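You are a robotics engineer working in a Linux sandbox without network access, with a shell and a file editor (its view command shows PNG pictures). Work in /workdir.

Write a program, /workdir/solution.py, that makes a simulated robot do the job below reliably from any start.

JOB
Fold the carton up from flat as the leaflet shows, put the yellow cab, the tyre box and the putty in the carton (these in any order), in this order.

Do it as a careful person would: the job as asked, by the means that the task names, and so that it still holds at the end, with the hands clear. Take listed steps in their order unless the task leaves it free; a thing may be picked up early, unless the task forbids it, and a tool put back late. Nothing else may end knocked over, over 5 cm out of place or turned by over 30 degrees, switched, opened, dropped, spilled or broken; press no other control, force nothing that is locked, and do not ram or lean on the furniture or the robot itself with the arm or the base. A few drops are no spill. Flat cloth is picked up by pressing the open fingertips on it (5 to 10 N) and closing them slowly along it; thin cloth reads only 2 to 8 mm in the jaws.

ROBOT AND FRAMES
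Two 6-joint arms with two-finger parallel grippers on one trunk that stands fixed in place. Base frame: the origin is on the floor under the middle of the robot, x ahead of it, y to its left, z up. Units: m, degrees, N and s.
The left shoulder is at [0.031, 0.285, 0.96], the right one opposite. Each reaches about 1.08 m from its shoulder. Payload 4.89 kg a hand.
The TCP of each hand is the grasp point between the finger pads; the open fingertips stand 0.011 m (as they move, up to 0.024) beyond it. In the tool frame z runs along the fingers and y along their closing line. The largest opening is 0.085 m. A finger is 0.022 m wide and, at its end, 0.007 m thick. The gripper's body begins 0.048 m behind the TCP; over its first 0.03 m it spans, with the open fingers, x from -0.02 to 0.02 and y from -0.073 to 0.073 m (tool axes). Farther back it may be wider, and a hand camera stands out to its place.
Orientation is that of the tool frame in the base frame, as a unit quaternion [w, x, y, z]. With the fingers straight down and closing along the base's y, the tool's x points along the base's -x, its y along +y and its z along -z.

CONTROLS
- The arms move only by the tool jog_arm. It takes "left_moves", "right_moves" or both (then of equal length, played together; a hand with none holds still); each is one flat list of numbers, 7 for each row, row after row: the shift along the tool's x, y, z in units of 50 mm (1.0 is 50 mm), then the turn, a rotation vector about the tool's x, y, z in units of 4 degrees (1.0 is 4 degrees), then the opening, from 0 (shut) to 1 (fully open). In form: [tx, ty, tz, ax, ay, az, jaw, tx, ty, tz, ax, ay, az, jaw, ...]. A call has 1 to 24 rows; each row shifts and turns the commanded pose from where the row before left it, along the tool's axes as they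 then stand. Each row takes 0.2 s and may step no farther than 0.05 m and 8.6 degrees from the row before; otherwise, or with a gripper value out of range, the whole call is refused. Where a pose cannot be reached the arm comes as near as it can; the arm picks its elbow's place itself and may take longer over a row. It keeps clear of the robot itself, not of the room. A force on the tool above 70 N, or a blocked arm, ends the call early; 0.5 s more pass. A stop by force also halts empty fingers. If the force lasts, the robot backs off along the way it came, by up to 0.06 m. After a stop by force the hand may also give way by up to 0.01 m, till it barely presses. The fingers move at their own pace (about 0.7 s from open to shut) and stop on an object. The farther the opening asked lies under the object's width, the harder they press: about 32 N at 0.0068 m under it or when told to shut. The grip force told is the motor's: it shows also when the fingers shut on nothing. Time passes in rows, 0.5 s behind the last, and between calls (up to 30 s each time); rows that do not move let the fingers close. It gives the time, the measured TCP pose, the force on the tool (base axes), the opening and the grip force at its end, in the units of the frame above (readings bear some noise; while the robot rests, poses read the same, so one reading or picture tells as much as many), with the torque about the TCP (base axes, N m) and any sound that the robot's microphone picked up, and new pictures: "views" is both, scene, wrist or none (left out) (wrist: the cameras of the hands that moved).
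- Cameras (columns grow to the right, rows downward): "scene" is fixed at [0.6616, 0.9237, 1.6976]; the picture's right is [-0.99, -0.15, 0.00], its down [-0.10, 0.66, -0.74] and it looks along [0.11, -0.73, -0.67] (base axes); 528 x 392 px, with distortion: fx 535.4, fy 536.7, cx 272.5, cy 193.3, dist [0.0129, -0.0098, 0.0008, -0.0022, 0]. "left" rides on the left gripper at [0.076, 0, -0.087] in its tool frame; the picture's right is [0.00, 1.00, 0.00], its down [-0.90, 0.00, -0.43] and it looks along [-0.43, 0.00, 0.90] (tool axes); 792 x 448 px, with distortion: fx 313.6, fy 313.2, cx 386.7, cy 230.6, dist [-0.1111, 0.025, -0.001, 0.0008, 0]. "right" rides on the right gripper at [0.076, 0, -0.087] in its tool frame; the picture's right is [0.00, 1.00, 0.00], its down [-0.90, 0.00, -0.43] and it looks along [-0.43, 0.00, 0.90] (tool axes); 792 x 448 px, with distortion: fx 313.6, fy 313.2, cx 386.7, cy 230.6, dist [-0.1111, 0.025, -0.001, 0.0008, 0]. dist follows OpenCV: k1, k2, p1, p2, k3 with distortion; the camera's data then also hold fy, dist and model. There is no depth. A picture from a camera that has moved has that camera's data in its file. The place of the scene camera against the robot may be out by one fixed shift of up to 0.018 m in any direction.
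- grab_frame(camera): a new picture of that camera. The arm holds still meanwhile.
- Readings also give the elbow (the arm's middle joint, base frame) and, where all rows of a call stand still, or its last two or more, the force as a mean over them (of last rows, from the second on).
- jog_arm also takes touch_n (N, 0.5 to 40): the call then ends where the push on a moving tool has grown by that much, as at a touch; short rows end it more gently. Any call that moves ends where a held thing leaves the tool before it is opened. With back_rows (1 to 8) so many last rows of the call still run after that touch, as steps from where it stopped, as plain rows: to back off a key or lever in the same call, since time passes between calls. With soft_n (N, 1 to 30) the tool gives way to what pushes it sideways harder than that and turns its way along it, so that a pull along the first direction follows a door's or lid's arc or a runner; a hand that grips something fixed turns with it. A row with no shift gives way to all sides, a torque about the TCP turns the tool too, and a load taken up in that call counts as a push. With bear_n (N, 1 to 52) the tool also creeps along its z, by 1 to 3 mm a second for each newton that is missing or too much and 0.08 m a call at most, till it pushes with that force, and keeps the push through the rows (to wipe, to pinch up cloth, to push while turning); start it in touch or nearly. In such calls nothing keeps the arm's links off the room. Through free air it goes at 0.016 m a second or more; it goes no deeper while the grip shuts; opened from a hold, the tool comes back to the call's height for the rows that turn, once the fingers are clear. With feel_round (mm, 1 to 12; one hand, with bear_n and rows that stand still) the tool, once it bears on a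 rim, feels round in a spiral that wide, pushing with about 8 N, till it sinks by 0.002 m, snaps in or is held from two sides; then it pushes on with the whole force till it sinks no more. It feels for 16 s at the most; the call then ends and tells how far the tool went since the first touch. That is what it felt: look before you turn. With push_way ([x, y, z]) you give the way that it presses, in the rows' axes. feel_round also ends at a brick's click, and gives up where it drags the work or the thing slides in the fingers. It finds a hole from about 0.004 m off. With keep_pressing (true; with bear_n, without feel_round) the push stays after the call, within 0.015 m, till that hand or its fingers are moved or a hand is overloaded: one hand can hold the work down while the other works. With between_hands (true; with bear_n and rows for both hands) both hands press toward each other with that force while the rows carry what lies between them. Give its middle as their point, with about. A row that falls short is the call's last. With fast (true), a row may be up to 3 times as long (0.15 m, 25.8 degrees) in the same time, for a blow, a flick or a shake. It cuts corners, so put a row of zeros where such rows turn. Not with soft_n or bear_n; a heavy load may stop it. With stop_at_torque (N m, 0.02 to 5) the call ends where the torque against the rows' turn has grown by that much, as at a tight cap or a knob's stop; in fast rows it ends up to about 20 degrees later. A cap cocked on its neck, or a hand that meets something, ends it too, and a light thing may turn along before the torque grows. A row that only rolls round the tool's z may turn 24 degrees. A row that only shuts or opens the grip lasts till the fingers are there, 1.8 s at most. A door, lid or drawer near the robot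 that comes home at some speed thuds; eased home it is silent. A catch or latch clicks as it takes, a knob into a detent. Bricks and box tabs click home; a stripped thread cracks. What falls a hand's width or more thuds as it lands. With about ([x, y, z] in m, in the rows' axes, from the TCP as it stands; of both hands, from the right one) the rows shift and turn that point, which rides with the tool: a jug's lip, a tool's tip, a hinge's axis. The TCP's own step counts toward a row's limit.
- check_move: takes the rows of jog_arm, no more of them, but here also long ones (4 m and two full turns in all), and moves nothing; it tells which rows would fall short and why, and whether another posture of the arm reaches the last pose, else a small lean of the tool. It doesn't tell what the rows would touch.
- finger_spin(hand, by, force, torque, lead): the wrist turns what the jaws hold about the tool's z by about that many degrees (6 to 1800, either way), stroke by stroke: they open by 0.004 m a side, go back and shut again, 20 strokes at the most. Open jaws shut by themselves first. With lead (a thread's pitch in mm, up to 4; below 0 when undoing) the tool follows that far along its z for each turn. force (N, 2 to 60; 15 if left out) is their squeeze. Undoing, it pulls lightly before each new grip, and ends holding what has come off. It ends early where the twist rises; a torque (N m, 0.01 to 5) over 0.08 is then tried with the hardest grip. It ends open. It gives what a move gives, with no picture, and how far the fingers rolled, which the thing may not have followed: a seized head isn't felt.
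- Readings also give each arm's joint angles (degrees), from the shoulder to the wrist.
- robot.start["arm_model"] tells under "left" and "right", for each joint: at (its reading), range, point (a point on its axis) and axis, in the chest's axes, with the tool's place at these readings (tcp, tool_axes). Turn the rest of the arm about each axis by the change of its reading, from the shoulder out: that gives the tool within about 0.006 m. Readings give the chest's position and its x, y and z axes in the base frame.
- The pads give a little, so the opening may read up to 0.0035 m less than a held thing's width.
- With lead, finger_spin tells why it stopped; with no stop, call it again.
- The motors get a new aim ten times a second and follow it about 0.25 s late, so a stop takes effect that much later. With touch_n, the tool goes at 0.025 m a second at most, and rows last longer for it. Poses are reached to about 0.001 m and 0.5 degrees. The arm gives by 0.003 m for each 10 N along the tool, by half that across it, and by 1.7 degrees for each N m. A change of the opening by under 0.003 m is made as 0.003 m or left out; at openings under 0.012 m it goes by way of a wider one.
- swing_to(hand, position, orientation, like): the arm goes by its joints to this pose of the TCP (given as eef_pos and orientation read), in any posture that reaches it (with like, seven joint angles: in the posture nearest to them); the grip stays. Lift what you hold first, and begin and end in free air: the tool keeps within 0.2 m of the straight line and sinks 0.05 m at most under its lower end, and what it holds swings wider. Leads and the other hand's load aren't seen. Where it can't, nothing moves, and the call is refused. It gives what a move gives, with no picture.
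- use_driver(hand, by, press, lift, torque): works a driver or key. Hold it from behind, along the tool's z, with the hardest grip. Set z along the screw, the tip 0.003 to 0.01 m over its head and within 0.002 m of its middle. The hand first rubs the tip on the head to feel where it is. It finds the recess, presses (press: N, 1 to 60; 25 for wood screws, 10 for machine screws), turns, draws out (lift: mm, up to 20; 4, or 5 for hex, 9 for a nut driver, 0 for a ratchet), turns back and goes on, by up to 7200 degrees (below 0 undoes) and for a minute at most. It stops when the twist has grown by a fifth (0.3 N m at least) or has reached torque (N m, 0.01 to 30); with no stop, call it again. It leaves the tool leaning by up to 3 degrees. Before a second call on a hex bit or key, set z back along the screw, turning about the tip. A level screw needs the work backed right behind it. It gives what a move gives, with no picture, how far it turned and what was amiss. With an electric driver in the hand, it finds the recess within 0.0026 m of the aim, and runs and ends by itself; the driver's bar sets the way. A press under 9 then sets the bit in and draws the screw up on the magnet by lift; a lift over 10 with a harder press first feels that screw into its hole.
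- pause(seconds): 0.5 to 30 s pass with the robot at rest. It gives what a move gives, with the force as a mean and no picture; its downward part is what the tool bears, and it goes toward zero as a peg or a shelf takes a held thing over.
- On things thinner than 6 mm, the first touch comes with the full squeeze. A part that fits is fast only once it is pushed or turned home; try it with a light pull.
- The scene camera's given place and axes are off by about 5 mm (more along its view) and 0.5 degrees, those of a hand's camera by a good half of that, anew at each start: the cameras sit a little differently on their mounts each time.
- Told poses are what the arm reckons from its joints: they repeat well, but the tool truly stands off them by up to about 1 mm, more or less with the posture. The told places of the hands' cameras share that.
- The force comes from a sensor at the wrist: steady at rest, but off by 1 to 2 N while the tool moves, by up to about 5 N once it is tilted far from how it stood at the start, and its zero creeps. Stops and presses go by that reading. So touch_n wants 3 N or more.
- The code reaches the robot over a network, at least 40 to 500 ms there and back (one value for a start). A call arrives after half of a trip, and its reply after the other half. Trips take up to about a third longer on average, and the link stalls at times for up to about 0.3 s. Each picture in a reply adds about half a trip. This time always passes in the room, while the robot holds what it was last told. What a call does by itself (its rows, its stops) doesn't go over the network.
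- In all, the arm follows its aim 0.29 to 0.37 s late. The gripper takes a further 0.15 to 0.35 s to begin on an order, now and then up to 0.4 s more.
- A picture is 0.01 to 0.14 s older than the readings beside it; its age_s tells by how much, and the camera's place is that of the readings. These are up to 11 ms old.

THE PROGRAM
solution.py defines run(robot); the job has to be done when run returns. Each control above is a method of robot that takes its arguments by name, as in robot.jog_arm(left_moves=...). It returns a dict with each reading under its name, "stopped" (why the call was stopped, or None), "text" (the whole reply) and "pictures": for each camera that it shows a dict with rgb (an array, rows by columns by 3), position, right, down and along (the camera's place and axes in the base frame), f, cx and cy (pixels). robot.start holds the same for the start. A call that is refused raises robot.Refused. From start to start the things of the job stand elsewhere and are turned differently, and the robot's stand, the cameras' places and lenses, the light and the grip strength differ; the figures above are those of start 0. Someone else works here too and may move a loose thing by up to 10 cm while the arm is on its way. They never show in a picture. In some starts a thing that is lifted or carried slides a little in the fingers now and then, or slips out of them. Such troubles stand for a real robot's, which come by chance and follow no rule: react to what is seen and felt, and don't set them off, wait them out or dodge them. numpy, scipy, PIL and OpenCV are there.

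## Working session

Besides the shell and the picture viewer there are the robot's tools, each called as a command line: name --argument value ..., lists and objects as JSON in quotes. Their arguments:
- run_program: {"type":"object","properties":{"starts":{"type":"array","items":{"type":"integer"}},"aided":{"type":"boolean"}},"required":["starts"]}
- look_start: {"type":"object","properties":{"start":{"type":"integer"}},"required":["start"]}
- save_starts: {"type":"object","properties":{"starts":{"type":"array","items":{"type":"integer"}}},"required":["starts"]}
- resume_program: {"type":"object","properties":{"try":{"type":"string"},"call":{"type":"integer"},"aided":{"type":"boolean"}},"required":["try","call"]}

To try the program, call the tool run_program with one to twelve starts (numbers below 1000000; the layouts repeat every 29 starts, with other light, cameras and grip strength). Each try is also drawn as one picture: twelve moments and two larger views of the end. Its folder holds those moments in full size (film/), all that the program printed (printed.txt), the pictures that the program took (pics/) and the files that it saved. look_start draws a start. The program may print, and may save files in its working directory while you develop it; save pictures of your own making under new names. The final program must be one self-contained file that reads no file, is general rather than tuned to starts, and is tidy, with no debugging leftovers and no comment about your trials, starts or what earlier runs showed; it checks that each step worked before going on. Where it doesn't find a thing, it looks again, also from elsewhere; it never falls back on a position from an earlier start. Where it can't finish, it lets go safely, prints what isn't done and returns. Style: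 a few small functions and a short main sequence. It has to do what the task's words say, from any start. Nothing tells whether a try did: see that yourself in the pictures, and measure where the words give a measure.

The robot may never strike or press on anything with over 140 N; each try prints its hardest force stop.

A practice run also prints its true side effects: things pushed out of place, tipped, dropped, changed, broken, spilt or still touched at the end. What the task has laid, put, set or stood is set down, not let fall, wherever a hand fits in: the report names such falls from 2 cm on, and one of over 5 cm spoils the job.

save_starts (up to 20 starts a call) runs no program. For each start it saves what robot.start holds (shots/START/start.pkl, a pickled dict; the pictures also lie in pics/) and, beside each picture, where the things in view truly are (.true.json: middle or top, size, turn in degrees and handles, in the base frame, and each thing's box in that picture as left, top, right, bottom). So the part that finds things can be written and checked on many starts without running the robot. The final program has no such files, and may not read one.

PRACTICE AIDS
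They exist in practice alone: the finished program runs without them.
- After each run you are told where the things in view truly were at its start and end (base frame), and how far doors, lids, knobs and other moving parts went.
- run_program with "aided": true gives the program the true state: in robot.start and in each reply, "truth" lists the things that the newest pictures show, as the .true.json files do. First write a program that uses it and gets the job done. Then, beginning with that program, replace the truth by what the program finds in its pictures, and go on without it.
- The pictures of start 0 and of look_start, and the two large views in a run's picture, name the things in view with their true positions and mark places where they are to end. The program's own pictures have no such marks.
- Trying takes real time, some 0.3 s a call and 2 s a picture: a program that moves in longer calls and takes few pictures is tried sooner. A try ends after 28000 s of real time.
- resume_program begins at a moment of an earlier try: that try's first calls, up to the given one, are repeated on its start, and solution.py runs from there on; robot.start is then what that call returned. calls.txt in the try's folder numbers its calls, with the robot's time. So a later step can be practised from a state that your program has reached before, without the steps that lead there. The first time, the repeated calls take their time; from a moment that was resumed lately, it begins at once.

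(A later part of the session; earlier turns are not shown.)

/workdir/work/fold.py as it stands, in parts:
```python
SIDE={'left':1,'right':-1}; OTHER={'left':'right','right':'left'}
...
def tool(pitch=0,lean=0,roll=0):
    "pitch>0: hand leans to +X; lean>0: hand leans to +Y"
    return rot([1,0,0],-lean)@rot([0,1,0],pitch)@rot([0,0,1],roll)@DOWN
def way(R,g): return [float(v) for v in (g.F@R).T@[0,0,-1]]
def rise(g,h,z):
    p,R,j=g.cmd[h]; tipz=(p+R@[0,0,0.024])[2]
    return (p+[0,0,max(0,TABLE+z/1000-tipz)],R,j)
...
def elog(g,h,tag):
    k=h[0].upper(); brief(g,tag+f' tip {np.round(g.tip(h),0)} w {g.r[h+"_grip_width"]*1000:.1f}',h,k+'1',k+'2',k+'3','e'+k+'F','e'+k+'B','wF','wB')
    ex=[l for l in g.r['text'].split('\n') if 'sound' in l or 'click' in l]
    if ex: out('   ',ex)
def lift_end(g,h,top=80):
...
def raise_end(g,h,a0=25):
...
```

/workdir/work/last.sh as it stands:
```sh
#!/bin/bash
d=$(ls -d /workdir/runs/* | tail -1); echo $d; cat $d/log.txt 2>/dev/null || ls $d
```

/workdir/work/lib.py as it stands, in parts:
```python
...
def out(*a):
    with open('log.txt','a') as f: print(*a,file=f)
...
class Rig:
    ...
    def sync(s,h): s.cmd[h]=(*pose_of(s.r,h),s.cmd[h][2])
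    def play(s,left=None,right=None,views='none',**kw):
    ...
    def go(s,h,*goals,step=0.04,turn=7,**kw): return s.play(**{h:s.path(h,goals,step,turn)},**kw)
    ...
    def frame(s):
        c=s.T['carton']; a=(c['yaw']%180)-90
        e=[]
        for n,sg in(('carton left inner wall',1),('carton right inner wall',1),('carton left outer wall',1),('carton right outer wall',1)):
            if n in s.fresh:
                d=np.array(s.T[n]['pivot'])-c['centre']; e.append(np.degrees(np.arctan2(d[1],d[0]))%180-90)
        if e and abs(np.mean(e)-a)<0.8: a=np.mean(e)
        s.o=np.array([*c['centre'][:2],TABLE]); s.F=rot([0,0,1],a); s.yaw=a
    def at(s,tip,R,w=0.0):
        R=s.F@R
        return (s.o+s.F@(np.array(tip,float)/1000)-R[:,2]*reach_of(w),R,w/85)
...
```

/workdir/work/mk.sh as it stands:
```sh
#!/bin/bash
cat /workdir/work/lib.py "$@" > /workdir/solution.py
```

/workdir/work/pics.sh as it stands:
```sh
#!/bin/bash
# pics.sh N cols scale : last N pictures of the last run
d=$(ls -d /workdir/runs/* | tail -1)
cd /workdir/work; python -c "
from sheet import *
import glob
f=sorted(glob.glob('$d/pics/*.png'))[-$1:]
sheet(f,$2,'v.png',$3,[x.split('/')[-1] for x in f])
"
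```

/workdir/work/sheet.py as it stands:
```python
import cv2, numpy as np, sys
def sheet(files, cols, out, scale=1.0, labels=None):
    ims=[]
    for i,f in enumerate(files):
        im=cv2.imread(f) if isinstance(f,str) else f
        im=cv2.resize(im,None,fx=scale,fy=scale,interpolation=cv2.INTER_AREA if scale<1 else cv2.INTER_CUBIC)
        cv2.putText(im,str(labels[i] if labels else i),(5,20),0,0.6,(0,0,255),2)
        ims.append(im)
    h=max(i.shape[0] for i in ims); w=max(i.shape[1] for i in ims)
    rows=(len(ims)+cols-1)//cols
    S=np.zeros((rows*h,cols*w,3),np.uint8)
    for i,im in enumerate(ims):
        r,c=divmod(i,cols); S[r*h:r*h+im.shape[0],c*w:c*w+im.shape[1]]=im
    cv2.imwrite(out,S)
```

resume_program --try "015_start9" --call 80 --aided true

```text
start 9: the program ran to its end; ended at 259 s after 13 calls; force stops 0; side effects: spares is still touched; spares right side is still touched; spares right inner is still touched; picture: runs/016_start9/film.png
truly, at the start (base frame, m): carton middle [0.761, 0.04, 0.741], turned -85.0 degrees; yellow cab middle [0.935, -0.376, 0.767], turned 93.0 degrees; carton inside top [0.765, 0.04, 0.743], turned -85.0 degrees; tyre box middle [0.698, -0.318, 0.758], turned -69.0 degrees; putty middle [0.895, -0.157, 0.759], turned 13.0 degrees; carton left front ear middle [0.653, 0.166, 0.741], turned to 0.0 degrees (shut 90.0, open 0.0); carton front wall middle [0.663, 0.031, 0.741], turned to 0.0 degrees (shut 90.0, open 0.0); carton right front ear middle [0.676, -0.103, 0.741], turned to 0.0 degrees (shut 90.0, open 0.0); carton right inner wall middle [0.778, -0.169, 0.741], turned to 0.0 degrees (shut 90.0, open 0.0); carton left wall top middle [0.747, 0.214, 0.741], turned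 to 0.0 degrees (shut 90.0, open 0.0); carton left outer wall middle [0.749, 0.179, 0.741], turned to 0.0 degrees (shut 90.0, open 0.0); carton left inner wall middle [0.744, 0.248, 0.741], turned to 0.0 degrees (shut 90.0, open 0.0); carton right wall top middle [0.775, -0.135, 0.741], turned to 0.0 degrees (shut 90.0, open 0.0); carton right outer wall middle [0.772, -0.1, 0.741], turned to 0.0 degrees (shut 90.0, open 0.0)
truly, at the end (base frame, m): carton middle [0.653, 0.068, 0.741], turned -89.0 degrees; yellow cab middle [0.935, -0.376, 0.767], turned 93.0 degrees; carton inside top [0.657, 0.068, 0.743], turned -89.0 degrees; tyre box middle [0.698, -0.318, 0.758], turned -69.0 degrees; putty middle [0.895, -0.157, 0.759], turned 13.0 degrees; carton right wall top middle [0.654, -0.039, 0.807], turned to 40.2 degrees (shut 90.0, open 0.0); carton right inner wall middle [0.654, -0.022, 0.782], turned to 112.3 degrees (shut 90.0, open 0.0); carton right outer wall middle [0.654, -0.041, 0.773], turned to 89.4 degrees (shut 90.0, open 0.0); carton right back ear middle [0.696, -0.037, 0.776], turned to 89.4 degrees (shut 90.0, open 0.0); carton right front ear middle [0.612, -0.038, 0.776], turned to 89.4 degrees (shut 90.0, open 0.0); carton left front ear middle [0.61, 0.176, 0.776], turned to 83.6 degrees (shut 90.0, open 0.0); carton left back ear middle [0.694, 0.177, 0.776], turned to 82.2 degrees (shut 90.0, open 0.0); carton front wall middle [0.581, 0.067, 0.773], turned to 80.1 degrees (shut 90.0, open 0.0); carton back wall middle [0.725, 0.068, 0.773], turned to 80.1 degrees (shut 90.0, open 0.0); carton left outer wall middle [0.652, 0.208, 0.742], turned to 0.0 degrees (shut 90.0, open 0.0); carton left wall top middle [0.651, 0.243, 0.742],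 turned to 0.1 degrees (shut 90.0, open 0.0)
truly, parts that move: carton left front ear turns from 90 (shut) to 0 (open) degrees: 0 at the start, 0 to 83.6 on the way, 83.6 at the end; carton front wall turns from 90 (shut) to 0 (open) degrees: 0 at the start, 0 to 80.1 on the way, 80.1 at the end; carton right front ear turns from 90 (shut) to 0 (open) degrees: 0 at the start, 0 to 105.7 on the way, 89.4 at the end; carton right inner wall turns from 90 (shut) to 0 (open) degrees: 0 at the start, 0 to 112.3 on the way, 112.3 at the end; carton left wall top turns from 90 (shut) to 0 (open) degrees: 0 at the start, 0 to 0.1 on the way, 0.1 at the end; carton left outer wall turns from 90 (shut) to 0 (open) degrees: 0 at the start, 0 to 0 on the way, 0 at the end; carton left inner wall turns from 90 (shut) to 0 (open) degrees: 0 at the start, 0 to 0 on the way, 0 at the end; carton right wall top turns from 90 (shut) to 0 (open) degrees: 0 at the start, 0 to 40.2 on the way, 40.2 at the end
```

```bash
cd /workdir/work; ./last.sh; ./pics.sh 4 2 1.0
```

```text
/workdir/runs/016_start9
[1] open tip [ -0. -94.  76.] w 43.3: F [-1.3  0.5  3.2] R1=93.7 R2=38.5 R3=35.6 eRF=102.5 eRB=102.7 wF=72.3 wB=73.4 C [0. 0. 1.] yaw 0 tilt 0
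[2] z 69 tip [ -0. -93.  68.] w 43.3: F [-0.3  0.2  5.3] R1=93.5 R2=33.5 R3=54.7 eRF=100.9 eRB=101.8 wF=72.3 wB=73.4 C [0. 0. 1.] yaw 0 tilt 0
[3] z 61 tip [ -0. -93.  62.] w 42.9: F [-1.9  1.5  7.8] R1=90.5 R2=22.7 R3=80.7 eRF=92.9 eRB=92.8 wF=72.1 wB=73.3 C [0. 0. 1.] yaw 0 tilt 0
[4] z 53 tip [  0. -91.  56.] w 46.0: F [-3.4  5.9 11.1] R1=88.8 R2=20.0 R3=90.3 eRF=89.1 eRB=89.3 wF=72.7 wB=73.4 C [0. 0. 1.] yaw 0 tilt 0
[5] z 45 tip [  0. -88.  51.] w 48.4: F [-2.3 12.6 15.4] R1=89.0 R2=18.6 R3=95.0 eRF=89.2 eRB=89.2 wF=73.2 wB=73.6 C [0. 0. 1.] yaw 0 tilt 0
[6] z 37 tip [  0. -87.  46.] w 50.7: F [-3.1 14.8 21.2] R1=89.3 R2=16.8 R3=100.8 eRF=89.3 eRB=89.4 wF=74.0 wB=74.2 C [0. 0. 1.] yaw 0 tilt 0
[7] z 30 tip [  0. -86.  37.] w 56.6: F [ 0.1 19.8 14.4] R1=89.3 R2=17.6 R3=103.0 eRF=89.3 eRB=89.4 wF=74.8 wB=74.9 C [-0. -1.  1.] yaw 0 tilt 0
[8] w 36 tip [  0. -88.  38.] w 53.8: F [-1.2 22.  14.8] R1=89.3 R2=19.1 R3=104.6 eRF=89.4 eRB=89.4 wF=75.4 wB=75.4 C [-0. -1.  1.] yaw 0 tilt 0
    grip 14.5
[9] w 30 tip [  0. -89.  40.] w 50.3: F [-4.   2.2  5.7] R1=89.2 R2=21.7 R3=105.4 eRF=89.4 eRB=89.4 wF=76.2 wB=76.3 C [-0. -1.  1.] yaw 0 tilt 0 STOP stopped in row 3 (right hand): the held thing left the tool; the commanded pose 
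    grip 11.2
[10] w 24 tip [  0. -91.  43.] w 45.6: F [-2.   2.   7.1] R1=89.2 R2=24.4 R3=105.7 eRF=89.4 eRB=89.4 wF=76.9 wB=76.9 C [-0. -1.  1.] yaw 0 tilt 0 STOP stopped in row 3 (right hand): the held thing left the tool; the commanded pose 
    grip 9.2
[11] w 18 tip [  0. -94.  44.] w 37.1: F [-5.8 17.4 30. ] R1=89.3 R2=28.0 R3=108.9 eRF=89.4 eRB=89.4 wF=77.8 wB=77.8 C [-0. -1.  1.] yaw 0 tilt 0
    grip 19.9
[12] w 14 tip [  1. -99.  44.] w 23.8: F [-5.8  8.5 32.5] R1=89.2 R2=34.4 R3=109.9 eRF=89.4 eRB=89.4 wF=79.0 wB=79.0 C [-0. -1.  1.] yaw 0 tilt 0
    grip 23.7
[13] w 10 tip [   1. -100.   42.] w 21.1: F [-5.7 10.8 29. ] R1=89.3 R2=39.1 R3=111.8 eRF=89.4 eRB=89.4 wF=79.9 wB=79.9 C [-0. -1.  1.] yaw 0 tilt 0
    grip 18.4
clock: 258.6
left_eef_pos: [0.6528, 0.1096, 0.7626]
left_orientation: [0.127, 0.693, 0.7, -0.121]
left_ft_force: [-3.7, -4.6, 29.4]
left_mean force: [-3.93, -4.71, 29.61]
left_still pressing with: 30
left_ft_torque: [0.06, 0.01, 0.2]
left_grip_width: 0.0644
left_gripper_force: 10.0
left_joint angles: [8.8, 39.8, 0.0, 101.1, 144.6, 70.1, -80.0]
left_elbow: [0.3281, 0.3711, 1.286]
right_eef_pos: [0.655, -0.0314, 0.8062]
right_orientation: [0.003, -0.008, 1.0, 0.007]
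right_ft_force: [-5.8, 10.7, 29.0]
right_mean force: [-4.16, 11.07, 29.45]
right_ft_torque: [0.31, 0.08, -0.08]
right_grip_width: 0.0211
right_gripper_force: 18.4
right_joint angles: [22.0, 41.3, 0.0, 85.2, 127.0, 89.3, 21.1]
right_elbow: [0.3172, -0.3079, 1.2789]
right joints allow a turn about the tool's z of: [150.0, -190.0]
chest position: [-0.0012, 0.0, 0.96]
chest axes: [[1.0, 0.0, 0.0014], [0.0, 1.0, 0.0], [-0.0014, 0.0, 1.0]]
```

View /workdir/work/v.png

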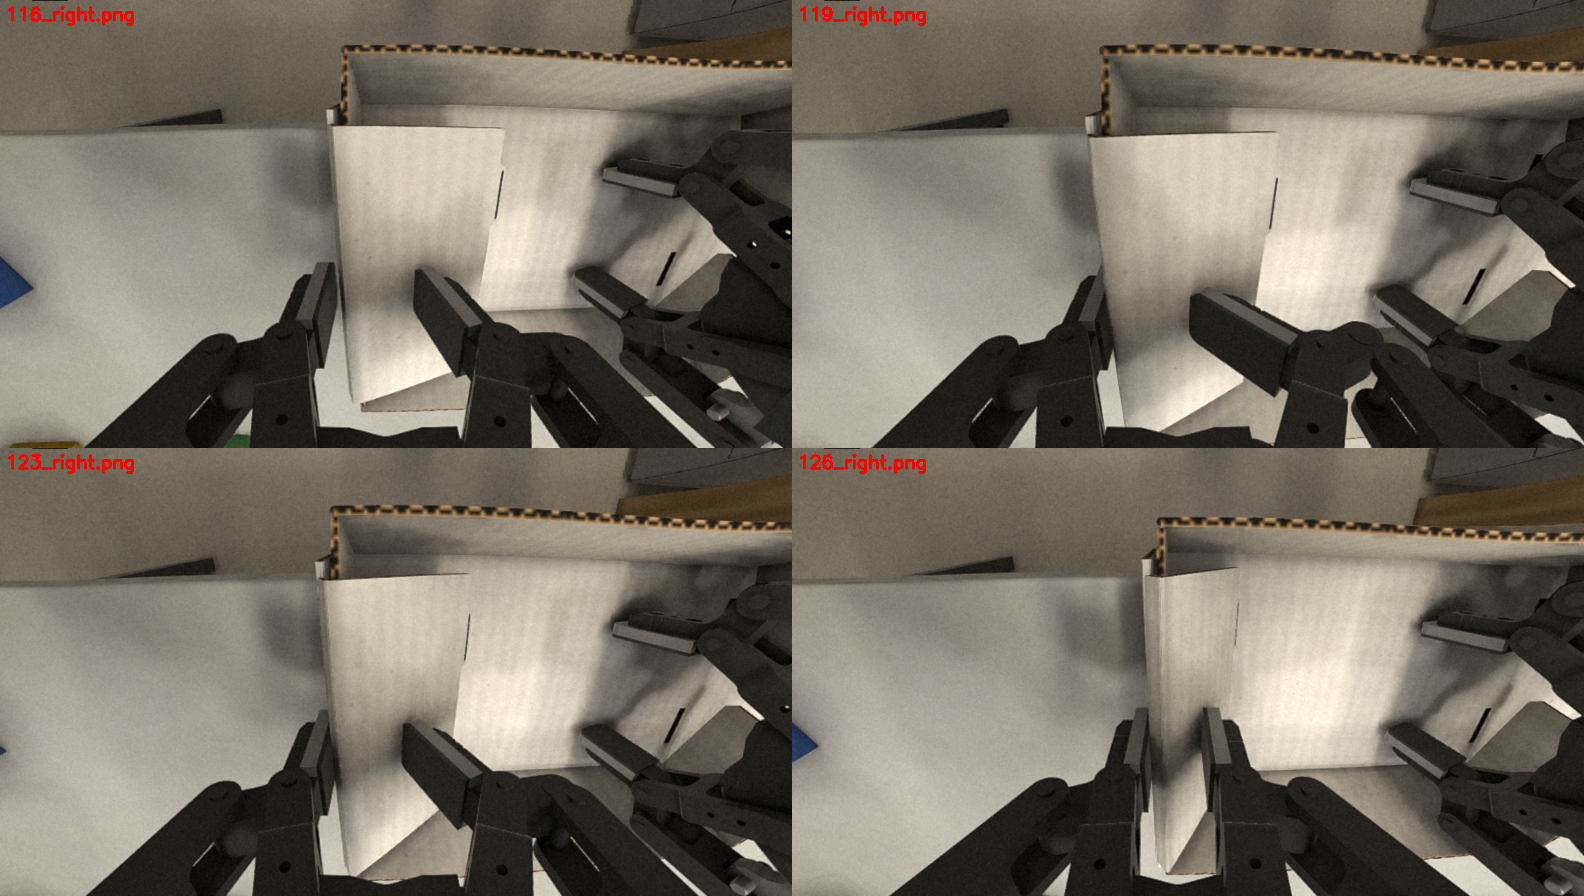

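```bash
cd /workdir/work; cat >> fold.py <<'EOF'
def hold_ears(g,h,force=14):
    s=SIDE[h]; R=tool(0,0,-90*s); Y=s*109
    g.go(h,rise(g,h,95),g.at([0,Y,95],R,85),g.at([0,Y,80],R,85)); g.sync(h); elog(g,h,'above')
    g.play(**{h:[g.cmd[h]]*6},bear_n=force,push_way=way(R,g),views='wrist'); elog(g,h,'bear')
    for ws in ((81,77,73,69),(65,61,57,53),(49,45)):
        p,Rr,j=g.cmd[h]
        g.play(**{h:[(p,Rr,w/85) for w in ws for _ in range(2)]},bear_n=force,push_way=way(R,g)); elog(g,h,f'close {ws[-1]}')
    g.play(**{h:[g.cmd[h]]*7},bear_n=20,push_way=way(R,g),keep_pressing=True,views='wrist'); elog(g,h,'keep')
EOF
cat > e1.py <<'EOF'
def run(robot):
    g=Rig(robot); g.frame()
    h='right'; o=OTHER[h]; s=SIDE[h]
    hold_ears(g,o); g.frame()
    robot.grab_frame(camera=h)
EOF
./mk.sh fold.py e1.py
```

```text
(no output)
```

resume_program --try "013_start9" --call 68 --aided true

```text
start 9: the program ran to its end; ended at 259 s after 7 calls; force stops 0; side effects: spares front is still touched; spares left front ear is still touched; spares left back ear is still touched; picture: runs/017_start9/film.png
truly, at the start (base frame, m): carton middle [0.761, 0.04, 0.741], turned -85.0 degrees; yellow cab middle [0.935, -0.376, 0.767], turned 93.0 degrees; carton inside top [0.765, 0.04, 0.743], turned -85.0 degrees; tyre box middle [0.698, -0.318, 0.758], turned -69.0 degrees; putty middle [0.895, -0.157, 0.759], turned 13.0 degrees; carton left front ear middle [0.653, 0.166, 0.741], turned to 0.0 degrees (shut 90.0, open 0.0); carton front wall middle [0.663, 0.031, 0.741], turned to 0.0 degrees (shut 90.0, open 0.0); carton right front ear middle [0.676, -0.103, 0.741], turned to 0.0 degrees (shut 90.0, open 0.0); carton right inner wall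 middle [0.778, -0.169, 0.741], turned to 0.0 degrees (shut 90.0, open 0.0); carton left wall top middle [0.747, 0.214, 0.741], turned to 0.0 degrees (shut 90.0, open 0.0); carton left outer wall middle [0.749, 0.179, 0.741], turned to 0.0 degrees (shut 90.0, open 0.0); carton left inner wall middle [0.744, 0.248, 0.741], turned to 0.0 degrees (shut 90.0, open 0.0); carton right wall top middle [0.775, -0.135, 0.741], turned to 0.0 degrees (shut 90.0, open 0.0); carton right outer wall middle [0.772, -0.1, 0.741], turned to 0.0 degrees (shut 90.0, open 0.0)
truly, at the end (base frame, m): carton middle [0.651, 0.069, 0.742], turned -90.0 degrees; yellow cab middle [0.935, -0.376, 0.767], turned 93.0 degrees; carton inside top [0.655, 0.069, 0.743], turned -90.0 degrees; tyre box middle [0.698, -0.318, 0.758], turned -69.0 degrees; putty middle [0.895, -0.157, 0.759], turned 13.0 degrees; carton left back ear middle [0.686, 0.178, 0.771], turned to 82.8 degrees (shut 90.0, open 0.0); carton left front ear middle [0.615, 0.177, 0.771], turned to 83.7 degrees (shut 90.0, open 0.0); carton left outer wall middle [0.65, 0.209, 0.741], turned to 0.0 degrees (shut 90.0, open 0.0); carton left wall top middle [0.65, 0.244, 0.742], turned to 0.1 degrees (shut 90.0, open 0.0); carton right back ear middle [0.688, -0.04, 0.771], turned to 81.8 degrees (shut 90.0, open 0.0); carton left inner wall middle [0.65, 0.278, 0.742], turned to -0.0 degrees (shut 90.0, open 0.0); carton right front ear middle [0.617, -0.04, 0.771], turned to 82.6 degrees (shut 90.0, open 0.0); carton right outer wall middle [0.653, -0.071, 0.742], turned to -0.0 degrees (shut 90.0, open 0.0); carton back wall middle [0.717, 0.07, 0.773], turned to 92.0 degrees (shut 90.0, open 0.0); carton front wall middle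 [0.586, 0.069, 0.773], turned to 92.0 degrees (shut 90.0, open 0.0); carton right wall top middle [0.653, -0.106, 0.742], turned to 0.1 degrees (shut 90.0, open 0.0)
truly, parts that move: carton left front ear turns from 90 (shut) to 0 (open) degrees: 0 at the start, 0 to 83.7 on the way, 83.7 at the end; carton front wall turns from 90 (shut) to 0 (open) degrees: 0 at the start, 0 to 92 on the way, 92 at the end; carton right front ear turns from 90 (shut) to 0 (open) degrees: 0 at the start, 0 to 82.6 on the way, 82.6 at the end; carton right inner wall turns from 90 (shut) to 0 (open) degrees: 0 at the start, 0 to 0 on the way, -0 at the end; carton left wall top turns from 90 (shut) to 0 (open) degrees: 0 at the start, 0 to 0.1 on the way, 0.1 at the end; carton left outer wall turns from 90 (shut) to 0 (open) degrees: 0 at the start, 0 to 0 on the way, 0 at the end; carton left inner wall turns from 90 (shut) to 0 (open) degrees: 0 at the start, 0 to 0 on the way, -0 at the end; carton right wall top turns from 90 (shut) to 0 (open) degrees: 0 at the start, 0 to 0.1 on the way, 0.1 at the end
```

```bash
cd /workdir/work; ./last.sh; ./pics.sh 3 2 1.0
```

```text
/workdir/runs/017_start9
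[1] above tip [  1. 109.  80.] w 85.0: F [-0.6  0.6 -0.8] L1=0.0 L2=0.1 L3=-0.0 eLF=83.6 eLB=82.3 wF=None wB=73.7 C [0. 0. 1.] yaw -0 tilt 0
[2] bear tip [  1. 109.  63.] w 88.1: F [-0.4 -0.3  5.9] L1=0.0 L2=0.1 L3=-0.0 eLF=83.3 eLB=81.9 wF=80.1 wB=81.3 C [0. 0. 2.] yaw -0 tilt 0
[3] close 69 tip [  3. 109.  38.] w 87.7: F [ 1.8  0.1 13.8] L1=0.0 L2=0.1 L3=-0.0 eLF=83.7 eLB=82.8 wF=92.0 wB=92.0 C [0. 0. 2.] yaw -0 tilt 0
[4] close 53 tip [  3. 109.  38.] w 87.7: F [ 1.7  0.3 13.7] L1=0.0 L2=0.1 L3=-0.0 eLF=83.7 eLB=82.7 wF=92.0 wB=92.0 C [-1.  0.  2.] yaw -0 tilt 0
[5] close 45 tip [  3. 109.  38.] w 87.7: F [ 1.6  0.4 13.9] L1=0.0 L2=0.1 L3=-0.0 eLF=83.7 eLB=82.7 wF=92.0 wB=92.0 C [-1.  0.  2.] yaw -0 tilt 0
[6] keep tip [  3. 109.  38.] w 87.7: F [-0.5  3.  21.6] L1=-0.0 L2=0.1 L3=-0.0 eLF=83.7 eLB=82.8 wF=92.0 wB=92.0 C [-1.  0.  2.] yaw -0 tilt 0
```

View /workdir/work/v.png

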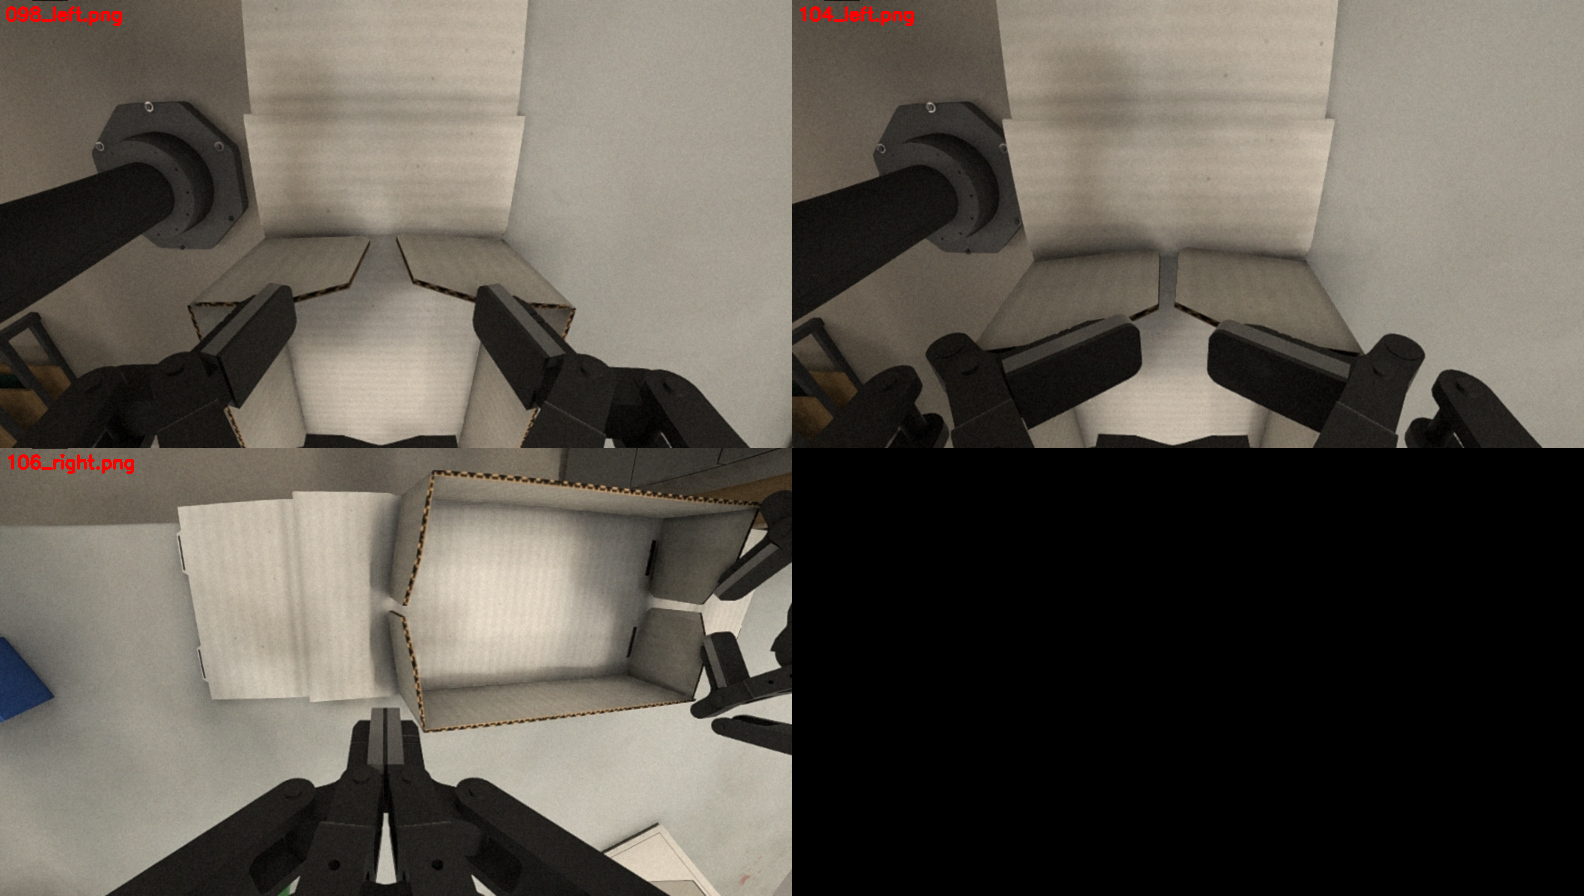

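```bash
cd /workdir/work; python - <<'EOF'
s=open('fold.py').read()
s=s[:s.index("def hold_ears")]+'''def hold_ears(g,h,force=16):
    s=SIDE[h]; R=tool(0,0,-90*s); Y=s*108
    g.go(h,rise(g,h,95),g.at([0,Y,95],R,85),g.at([0,Y,80],R,85)); g.sync(h)
    g.play(**{h:[g.at([0,Y,z],R,85) for z in (76,72,69,67)]}); elog(g,h,'on')
    for ws in ((81,77,73,69),(65,61,57,53),(49,45)):
        g.play(**{h:[g.at([0,Y,np.interp(w,[45,85],[60,67])],R,w) for w in ws for _ in range(2)]}); elog(g,h,f'close {ws[-1]}')
    g.play(**{h:[g.cmd[h]]*7},bear_n=force,push_way=way(R,g),keep_pressing=True,views='wrist'); elog(g,h,'keep')
def pinch_end(g,h):
    s=SIDE[h]; R=tool()
    def P(u,z,w): return g.at([0,s*(u+w/2),z],R,w)
    g.play(**{h:[P(72,75,w) for w in (5,10,10,15,20,20,25,30,30,35,40,42,42)]}); elog(g,h,'open')
    for z in (67,59,51,43,35):
        g.play(**{h:[P(72,z+4,42),P(72,z,42)]},views='wrist' if z in(35,) else 'none'); elog(g,h,f'z {z}')
    for w in (36,30,24,18,14,10):
        u=np.interp(w,[10,42],[110,114])-w
        g.play(**{h:[P(u,35,w)]*3},views='wrist' if w in(24,10) else 'none'); elog(g,h,f'w {w}'); out('    grip',g.r[h+'_gripper_force'])
'''
open('fold.py','w').write(s)
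EOF
cat > e1.py <<'EOF'
def run(robot):
    g=Rig(robot); g.frame()
    h='right'; o=OTHER[h]; s=SIDE[h]
    hold_ears(g,o); g.frame()
    lift_end(g,h); g.frame()
    raise_end(g,h)
    pinch_end(g,h)
EOF
./mk.sh fold.py e1.py
```

```text
(no output)
```

resume_program --try "013_start9" --call 68 --aided true

```text
start 9: the program ran to its end; ended at 266 s after 28 calls; force stops 0; side effects: spares right back ear is still touched; picture: runs/018_start9/film.png
truly, at the start (base frame, m): carton middle [0.761, 0.04, 0.741], turned -85.0 degrees; yellow cab middle [0.935, -0.376, 0.767], turned 93.0 degrees; carton inside top [0.765, 0.04, 0.743], turned -85.0 degrees; tyre box middle [0.698, -0.318, 0.758], turned -69.0 degrees; putty middle [0.895, -0.157, 0.759], turned 13.0 degrees; carton left front ear middle [0.653, 0.166, 0.741], turned to 0.0 degrees (shut 90.0, open 0.0); carton front wall middle [0.663, 0.031, 0.741], turned to 0.0 degrees (shut 90.0, open 0.0); carton right front ear middle [0.676, -0.103, 0.741], turned to 0.0 degrees (shut 90.0, open 0.0); carton right inner wall middle [0.778, -0.169, 0.741], turned to 0.0 degrees (shut 90.0, open 0.0); carton left wall top middle [0.747, 0.214, 0.741], turned to 0.0 degrees (shut 90.0, open 0.0); carton left outer wall middle [0.749, 0.179, 0.741], turned to 0.0 degrees (shut 90.0, open 0.0); carton left inner wall middle [0.744, 0.248, 0.741], turned to 0.0 degrees (shut 90.0, open 0.0); carton right wall top middle [0.775, -0.135, 0.741], turned to 0.0 degrees (shut 90.0, open 0.0); carton right outer wall middle [0.772, -0.1, 0.741], turned to 0.0 degrees (shut 90.0, open 0.0)
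truly, at the end (base frame, m): carton middle [0.665, 0.11, 0.741], turned -87.0 degrees; yellow cab middle [0.935, -0.376, 0.767], turned 93.0 degrees; carton inside top [0.669, 0.11, 0.743], turned -87.0 degrees; tyre box middle [0.698, -0.318, 0.758], turned -69.0 degrees; putty middle [0.895, -0.157, 0.759], turned 13.0 degrees; carton right back ear middle [0.713, 0.006, 0.777], turned to 85.7 degrees (shut 90.0, open 0.0); carton right front ear middle [0.627, -0.001, 0.777], turned to 82.4 degrees (shut 90.0, open 0.0); carton left front ear middle [0.615, 0.216, 0.777], turned to 83.6 degrees (shut 90.0, open 0.0); carton right outer wall middle [0.673, -0.03, 0.742], turned to 0.0 degrees (shut 90.0, open 0.0); carton left back ear middle [0.702, 0.221, 0.777], turned to 82.3 degrees (shut 90.0, open 0.0); carton left outer wall middle [0.657, 0.25, 0.744], turned to 4.5 degrees (shut 90.0, open 0.0); carton right wall top middle [0.674, -0.064, 0.742], turned to 0.3 degrees (shut 90.0, open 0.0); carton front wall middle [0.592, 0.106, 0.772], turned to 78.1 degrees (shut 90.0, open 0.0); carton back wall middle [0.737, 0.114, 0.773], turned to 79.2 degrees (shut 90.0, open 0.0); carton left wall top middle [0.655, 0.285, 0.747], turned to 1.0 degrees (shut 90.0, open 0.0); carton right inner wall middle [0.676, -0.099, 0.742], turned to 0.4 degrees (shut 90.0, open 0.0)
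truly, parts that move: carton left front ear turns from 90 (shut) to 0 (open) degrees: 0 at the start, 0 to 83.8 on the way, 83.6 at the end; carton front wall turns from 90 (shut) to 0 (open) degrees: 0 at the start, 0 to 92 on the way, 78.1 at the end; carton right front ear turns from 90 (shut) to 0 (open) degrees: 0 at the start, 0 to 82.6 on the way, 82.4 at the end; carton right inner wall turns from 90 (shut) to 0 (open) degrees: 0 at the start, 0 to 0.4 on the way, 0.4 at the end; carton left wall top turns from 90 (shut) to 0 (open) degrees: 0 at the start, 0 to 1 on the way, 1 at the end; carton left outer wall turns from 90 (shut) to 0 (open) degrees: 0 at the start, 0 to 4.5 on the way, 4.5 at the end; carton left inner wall turns from 90 (shut) to 0 (open) degrees: 0 at the start, 0 to 1.1 on the way, 1.1 at the end; carton right wall top turns from 90 (shut) to 0 (open) degrees: 0 at the start, 0 to 0.3 on the way, 0.3 at the end
```

```bash
cd /workdir/work; ./last.sh; ./pics.sh 4 2 1.0
```

```text
/workdir/runs/018_start9
[2] on tip [  1. 108.  68.] w 85.0: F [-0.4  0.9  2.1] L1=0.0 L2=0.1 L3=-0.0 eLF=83.6 eLB=82.3 wF=72.2 wB=73.5 C [0. 0. 1.] yaw -0 tilt 0
[3] close 69 tip [  1. 107.  64.] w 67.1: F [-0.6  0.9  2.9] L1=0.0 L2=0.1 L3=-0.0 eLF=83.8 eLB=82.3 wF=80.5 wB=81.3 C [0. 0. 1.] yaw -0 tilt 0
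[4] close 53 tip [  1. 108.  61.] w 52.6: F [-0.6  0.4  0.4] L1=0.0 L2=0.1 L3=-0.0 eLF=82.9 eLB=81.3 wF=84.1 wB=87.1 C [0. 0. 1.] yaw -0 tilt 0
[5] close 45 tip [  1. 108.  60.] w 45.2: F [-0.4  0.7  2.1] L1=0.0 L2=0.1 L3=-0.0 eLF=82.9 eLB=81.3 wF=82.5 wB=84.1 C [0. 0. 1.] yaw -0 tilt 0
[6] keep tip [  3. 108.  52.] w 49.1: F [ 1.2  0.3 11.3] L1=0.0 L2=0.1 L3=-0.0 eLF=83.6 eLB=81.9 wF=92.0 wB=92.0 C [0. 0. 2.] yaw -0 tilt 0
[8] under tip [ -63. -215.  -20.] w 0.0: F [ 1.3 -0.2  1.6] R1=-0.0 R2=0.1 R3=-0.0 eRF=82.6 eRB=None wF=92.0 wB=92.0 C [0. 0. 2.] yaw -0 tilt 0
[9] top tip [ -56. -138.   99.] w 0.0: F [ 1.9 -0.3  1.6] R1=0.0 R2=0.3 R3=0.4 eRF=82.4 eRB=None wF=78.1 wB=79.6 C [13. 41.  1.] yaw 3 tilt 0 STOP stopped in row 20 (left hand): the held thing left the tool; the commanded pose 
[10] back tip [ -55. -215.   14.] w 0.0: F [ 1.7 -0.3  1.6] R1=0.0 R2=0.3 R3=0.4 eRF=82.4 eRB=None wF=78.1 wB=79.6 C [13. 41.  1.] yaw 3 tilt 0
[11] free tip [ -85. -215.   14.] w 0.0: F [ 2.1 -0.3  1.9] R1=0.0 R2=0.3 R3=0.4 eRF=82.4 eRB=None wF=78.1 wB=79.6 C [13. 41.  1.] yaw 3 tilt 0
[12] behind tip [   1. -227.   30.] w 0.0: F [ 1.7 -0.4  1. ] R1=0.0 R2=0.3 R3=0.4 eRF=82.4 eRB=81.6 wF=78.1 wB=79.6 C [0. 0. 1.] yaw -0 tilt 0
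[13] up tip [  -0. -121.  114.] w 0.0: F [0.3 0.3 0.3] R1=0.0 R2=0.3 R3=None eRF=82.4 eRB=81.6 wF=78.1 wB=79.6 C [0. 0. 1.] yaw -0 tilt 0
[14] phi 30 tip [  1. -89. 108.] w 0.0: F [-0.1  0.3  0.2] R1=0.0 R2=0.3 R3=None eRF=82.4 eRB=81.6 wF=78.1 wB=79.6 C [0. 0. 1.] yaw -0 tilt 0
[15] phi 60 tip [  0. -79.  95.] w 0.0: F [-0.5  0.1  0.8] R1=0.0 R2=0.3 R3=None eRF=82.4 eRB=81.6 wF=78.1 wB=79.6 C [0. 0. 1.] yaw -0 tilt 0
[16] phi 90 tip [ -0. -73.  74.] w 0.0: F [-0.2  0.6  0.3] R1=0.0 R2=0.3 R3=None eRF=82.4 eRB=81.6 wF=78.1 wB=79.6 C [0. 0. 1.] yaw -0 tilt 0
[17] open tip [ -0. -94.  75.] w 42.9: F [-0.3  1.2  0.5] R1=0.0 R2=0.3 R3=None eRF=82.4 eRB=81.6 wF=78.1 wB=79.6 C [0. 0. 1.] yaw -0 tilt 0
[18] z 67 tip [  0. -94.  67.] w 42.9: F [-1.   0.7  0.3] R1=0.0 R2=0.3 R3=0.4 eRF=82.4 eRB=81.6 wF=78.1 wB=79.6 C [0. 0. 1.] yaw -0 tilt 0
[19] z 59 tip [  0. -94.  59.] w 42.9: F [-0.8  0.5  0.6] R1=0.0 R2=0.3 R3=0.4 eRF=82.4 eRB=81.6 wF=78.1 wB=79.6 C [0. 0. 1.] yaw -0 tilt 0
[20] z 51 tip [  0. -94.  51.] w 42.9: F [-0.4  0.7  0.4] R1=0.0 R2=0.3 R3=0.4 eRF=82.4 eRB=81.6 wF=78.1 wB=79.6 C [0. 0. 1.] yaw -0 tilt 0
[21] z 43 tip [  0. -93.  43.] w 42.9: F [-0.5  0.3  0.5] R1=0.0 R2=0.3 R3=0.4 eRF=82.4 eRB=81.6 wF=78.1 wB=79.6 C [0. 0. 1.] yaw -0 tilt 0
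[22] z 35 tip [ -0. -94.  35.] w 42.9: F [-0.5  0.5  0.5] R1=0.0 R2=0.3 R3=0.4 eRF=82.4 eRB=81.6 wF=78.1 wB=79.6 C [0. 0. 1.] yaw -0 tilt 0
[23] w 36 tip [  1. -96.  34.] w 36.7: F [-0.4  0.6  0.5] R1=0.0 R2=0.3 R3=0.4 eRF=82.4 eRB=81.9 wF=78.1 wB=79.6 C [0. 0. 1.] yaw -0 tilt 0
    grip 0.1
[24] w 30 tip [ -0. -98.  35.] w 29.6: F [-0.3  0.7  0. ] R1=0.0 R2=0.3 R3=0.4 eRF=82.4 eRB=82.7 wF=78.1 wB=79.6 C [0. 0. 1.] yaw -0 tilt 0
    grip 0.0
[25] w 24 tip [  -0. -101.   34.] w 23.8: F [-0.4  0.8  0.4] R1=0.0 R2=0.3 R3=0.4 eRF=82.4 eRB=83.4 wF=78.1 wB=79.6 C [0. 0. 1.] yaw -0 tilt 0
    grip 0.0
[26] w 18 tip [   0. -102.   35.] w 17.5: F [-0.4  1.  -0.1] R1=0.0 R2=0.3 R3=0.4 eRF=82.4 eRB=84.0 wF=78.1 wB=79.4 C [0. 0. 1.] yaw -0 tilt 0
    grip 0.1
[27] w 14 tip [  -0. -104.   35.] w 13.7: F [-0.3  1.   0.1] R1=0.0 R2=0.3 R3=0.4 eRF=82.4 eRB=84.6 wF=78.1 wB=79.3 C [0. 0. 1.] yaw -0 tilt 0
    grip 0.1
[28] w 10 tip [   0. -105.   35.] w 9.7: F [-0.2  1.   0.3] R1=0.0 R2=0.3 R3=0.4 eRF=82.4 eRB=85.7 wF=78.1 wB=79.2 C [0. 0. 1.] yaw -0 tilt 0
    grip 0.0
```

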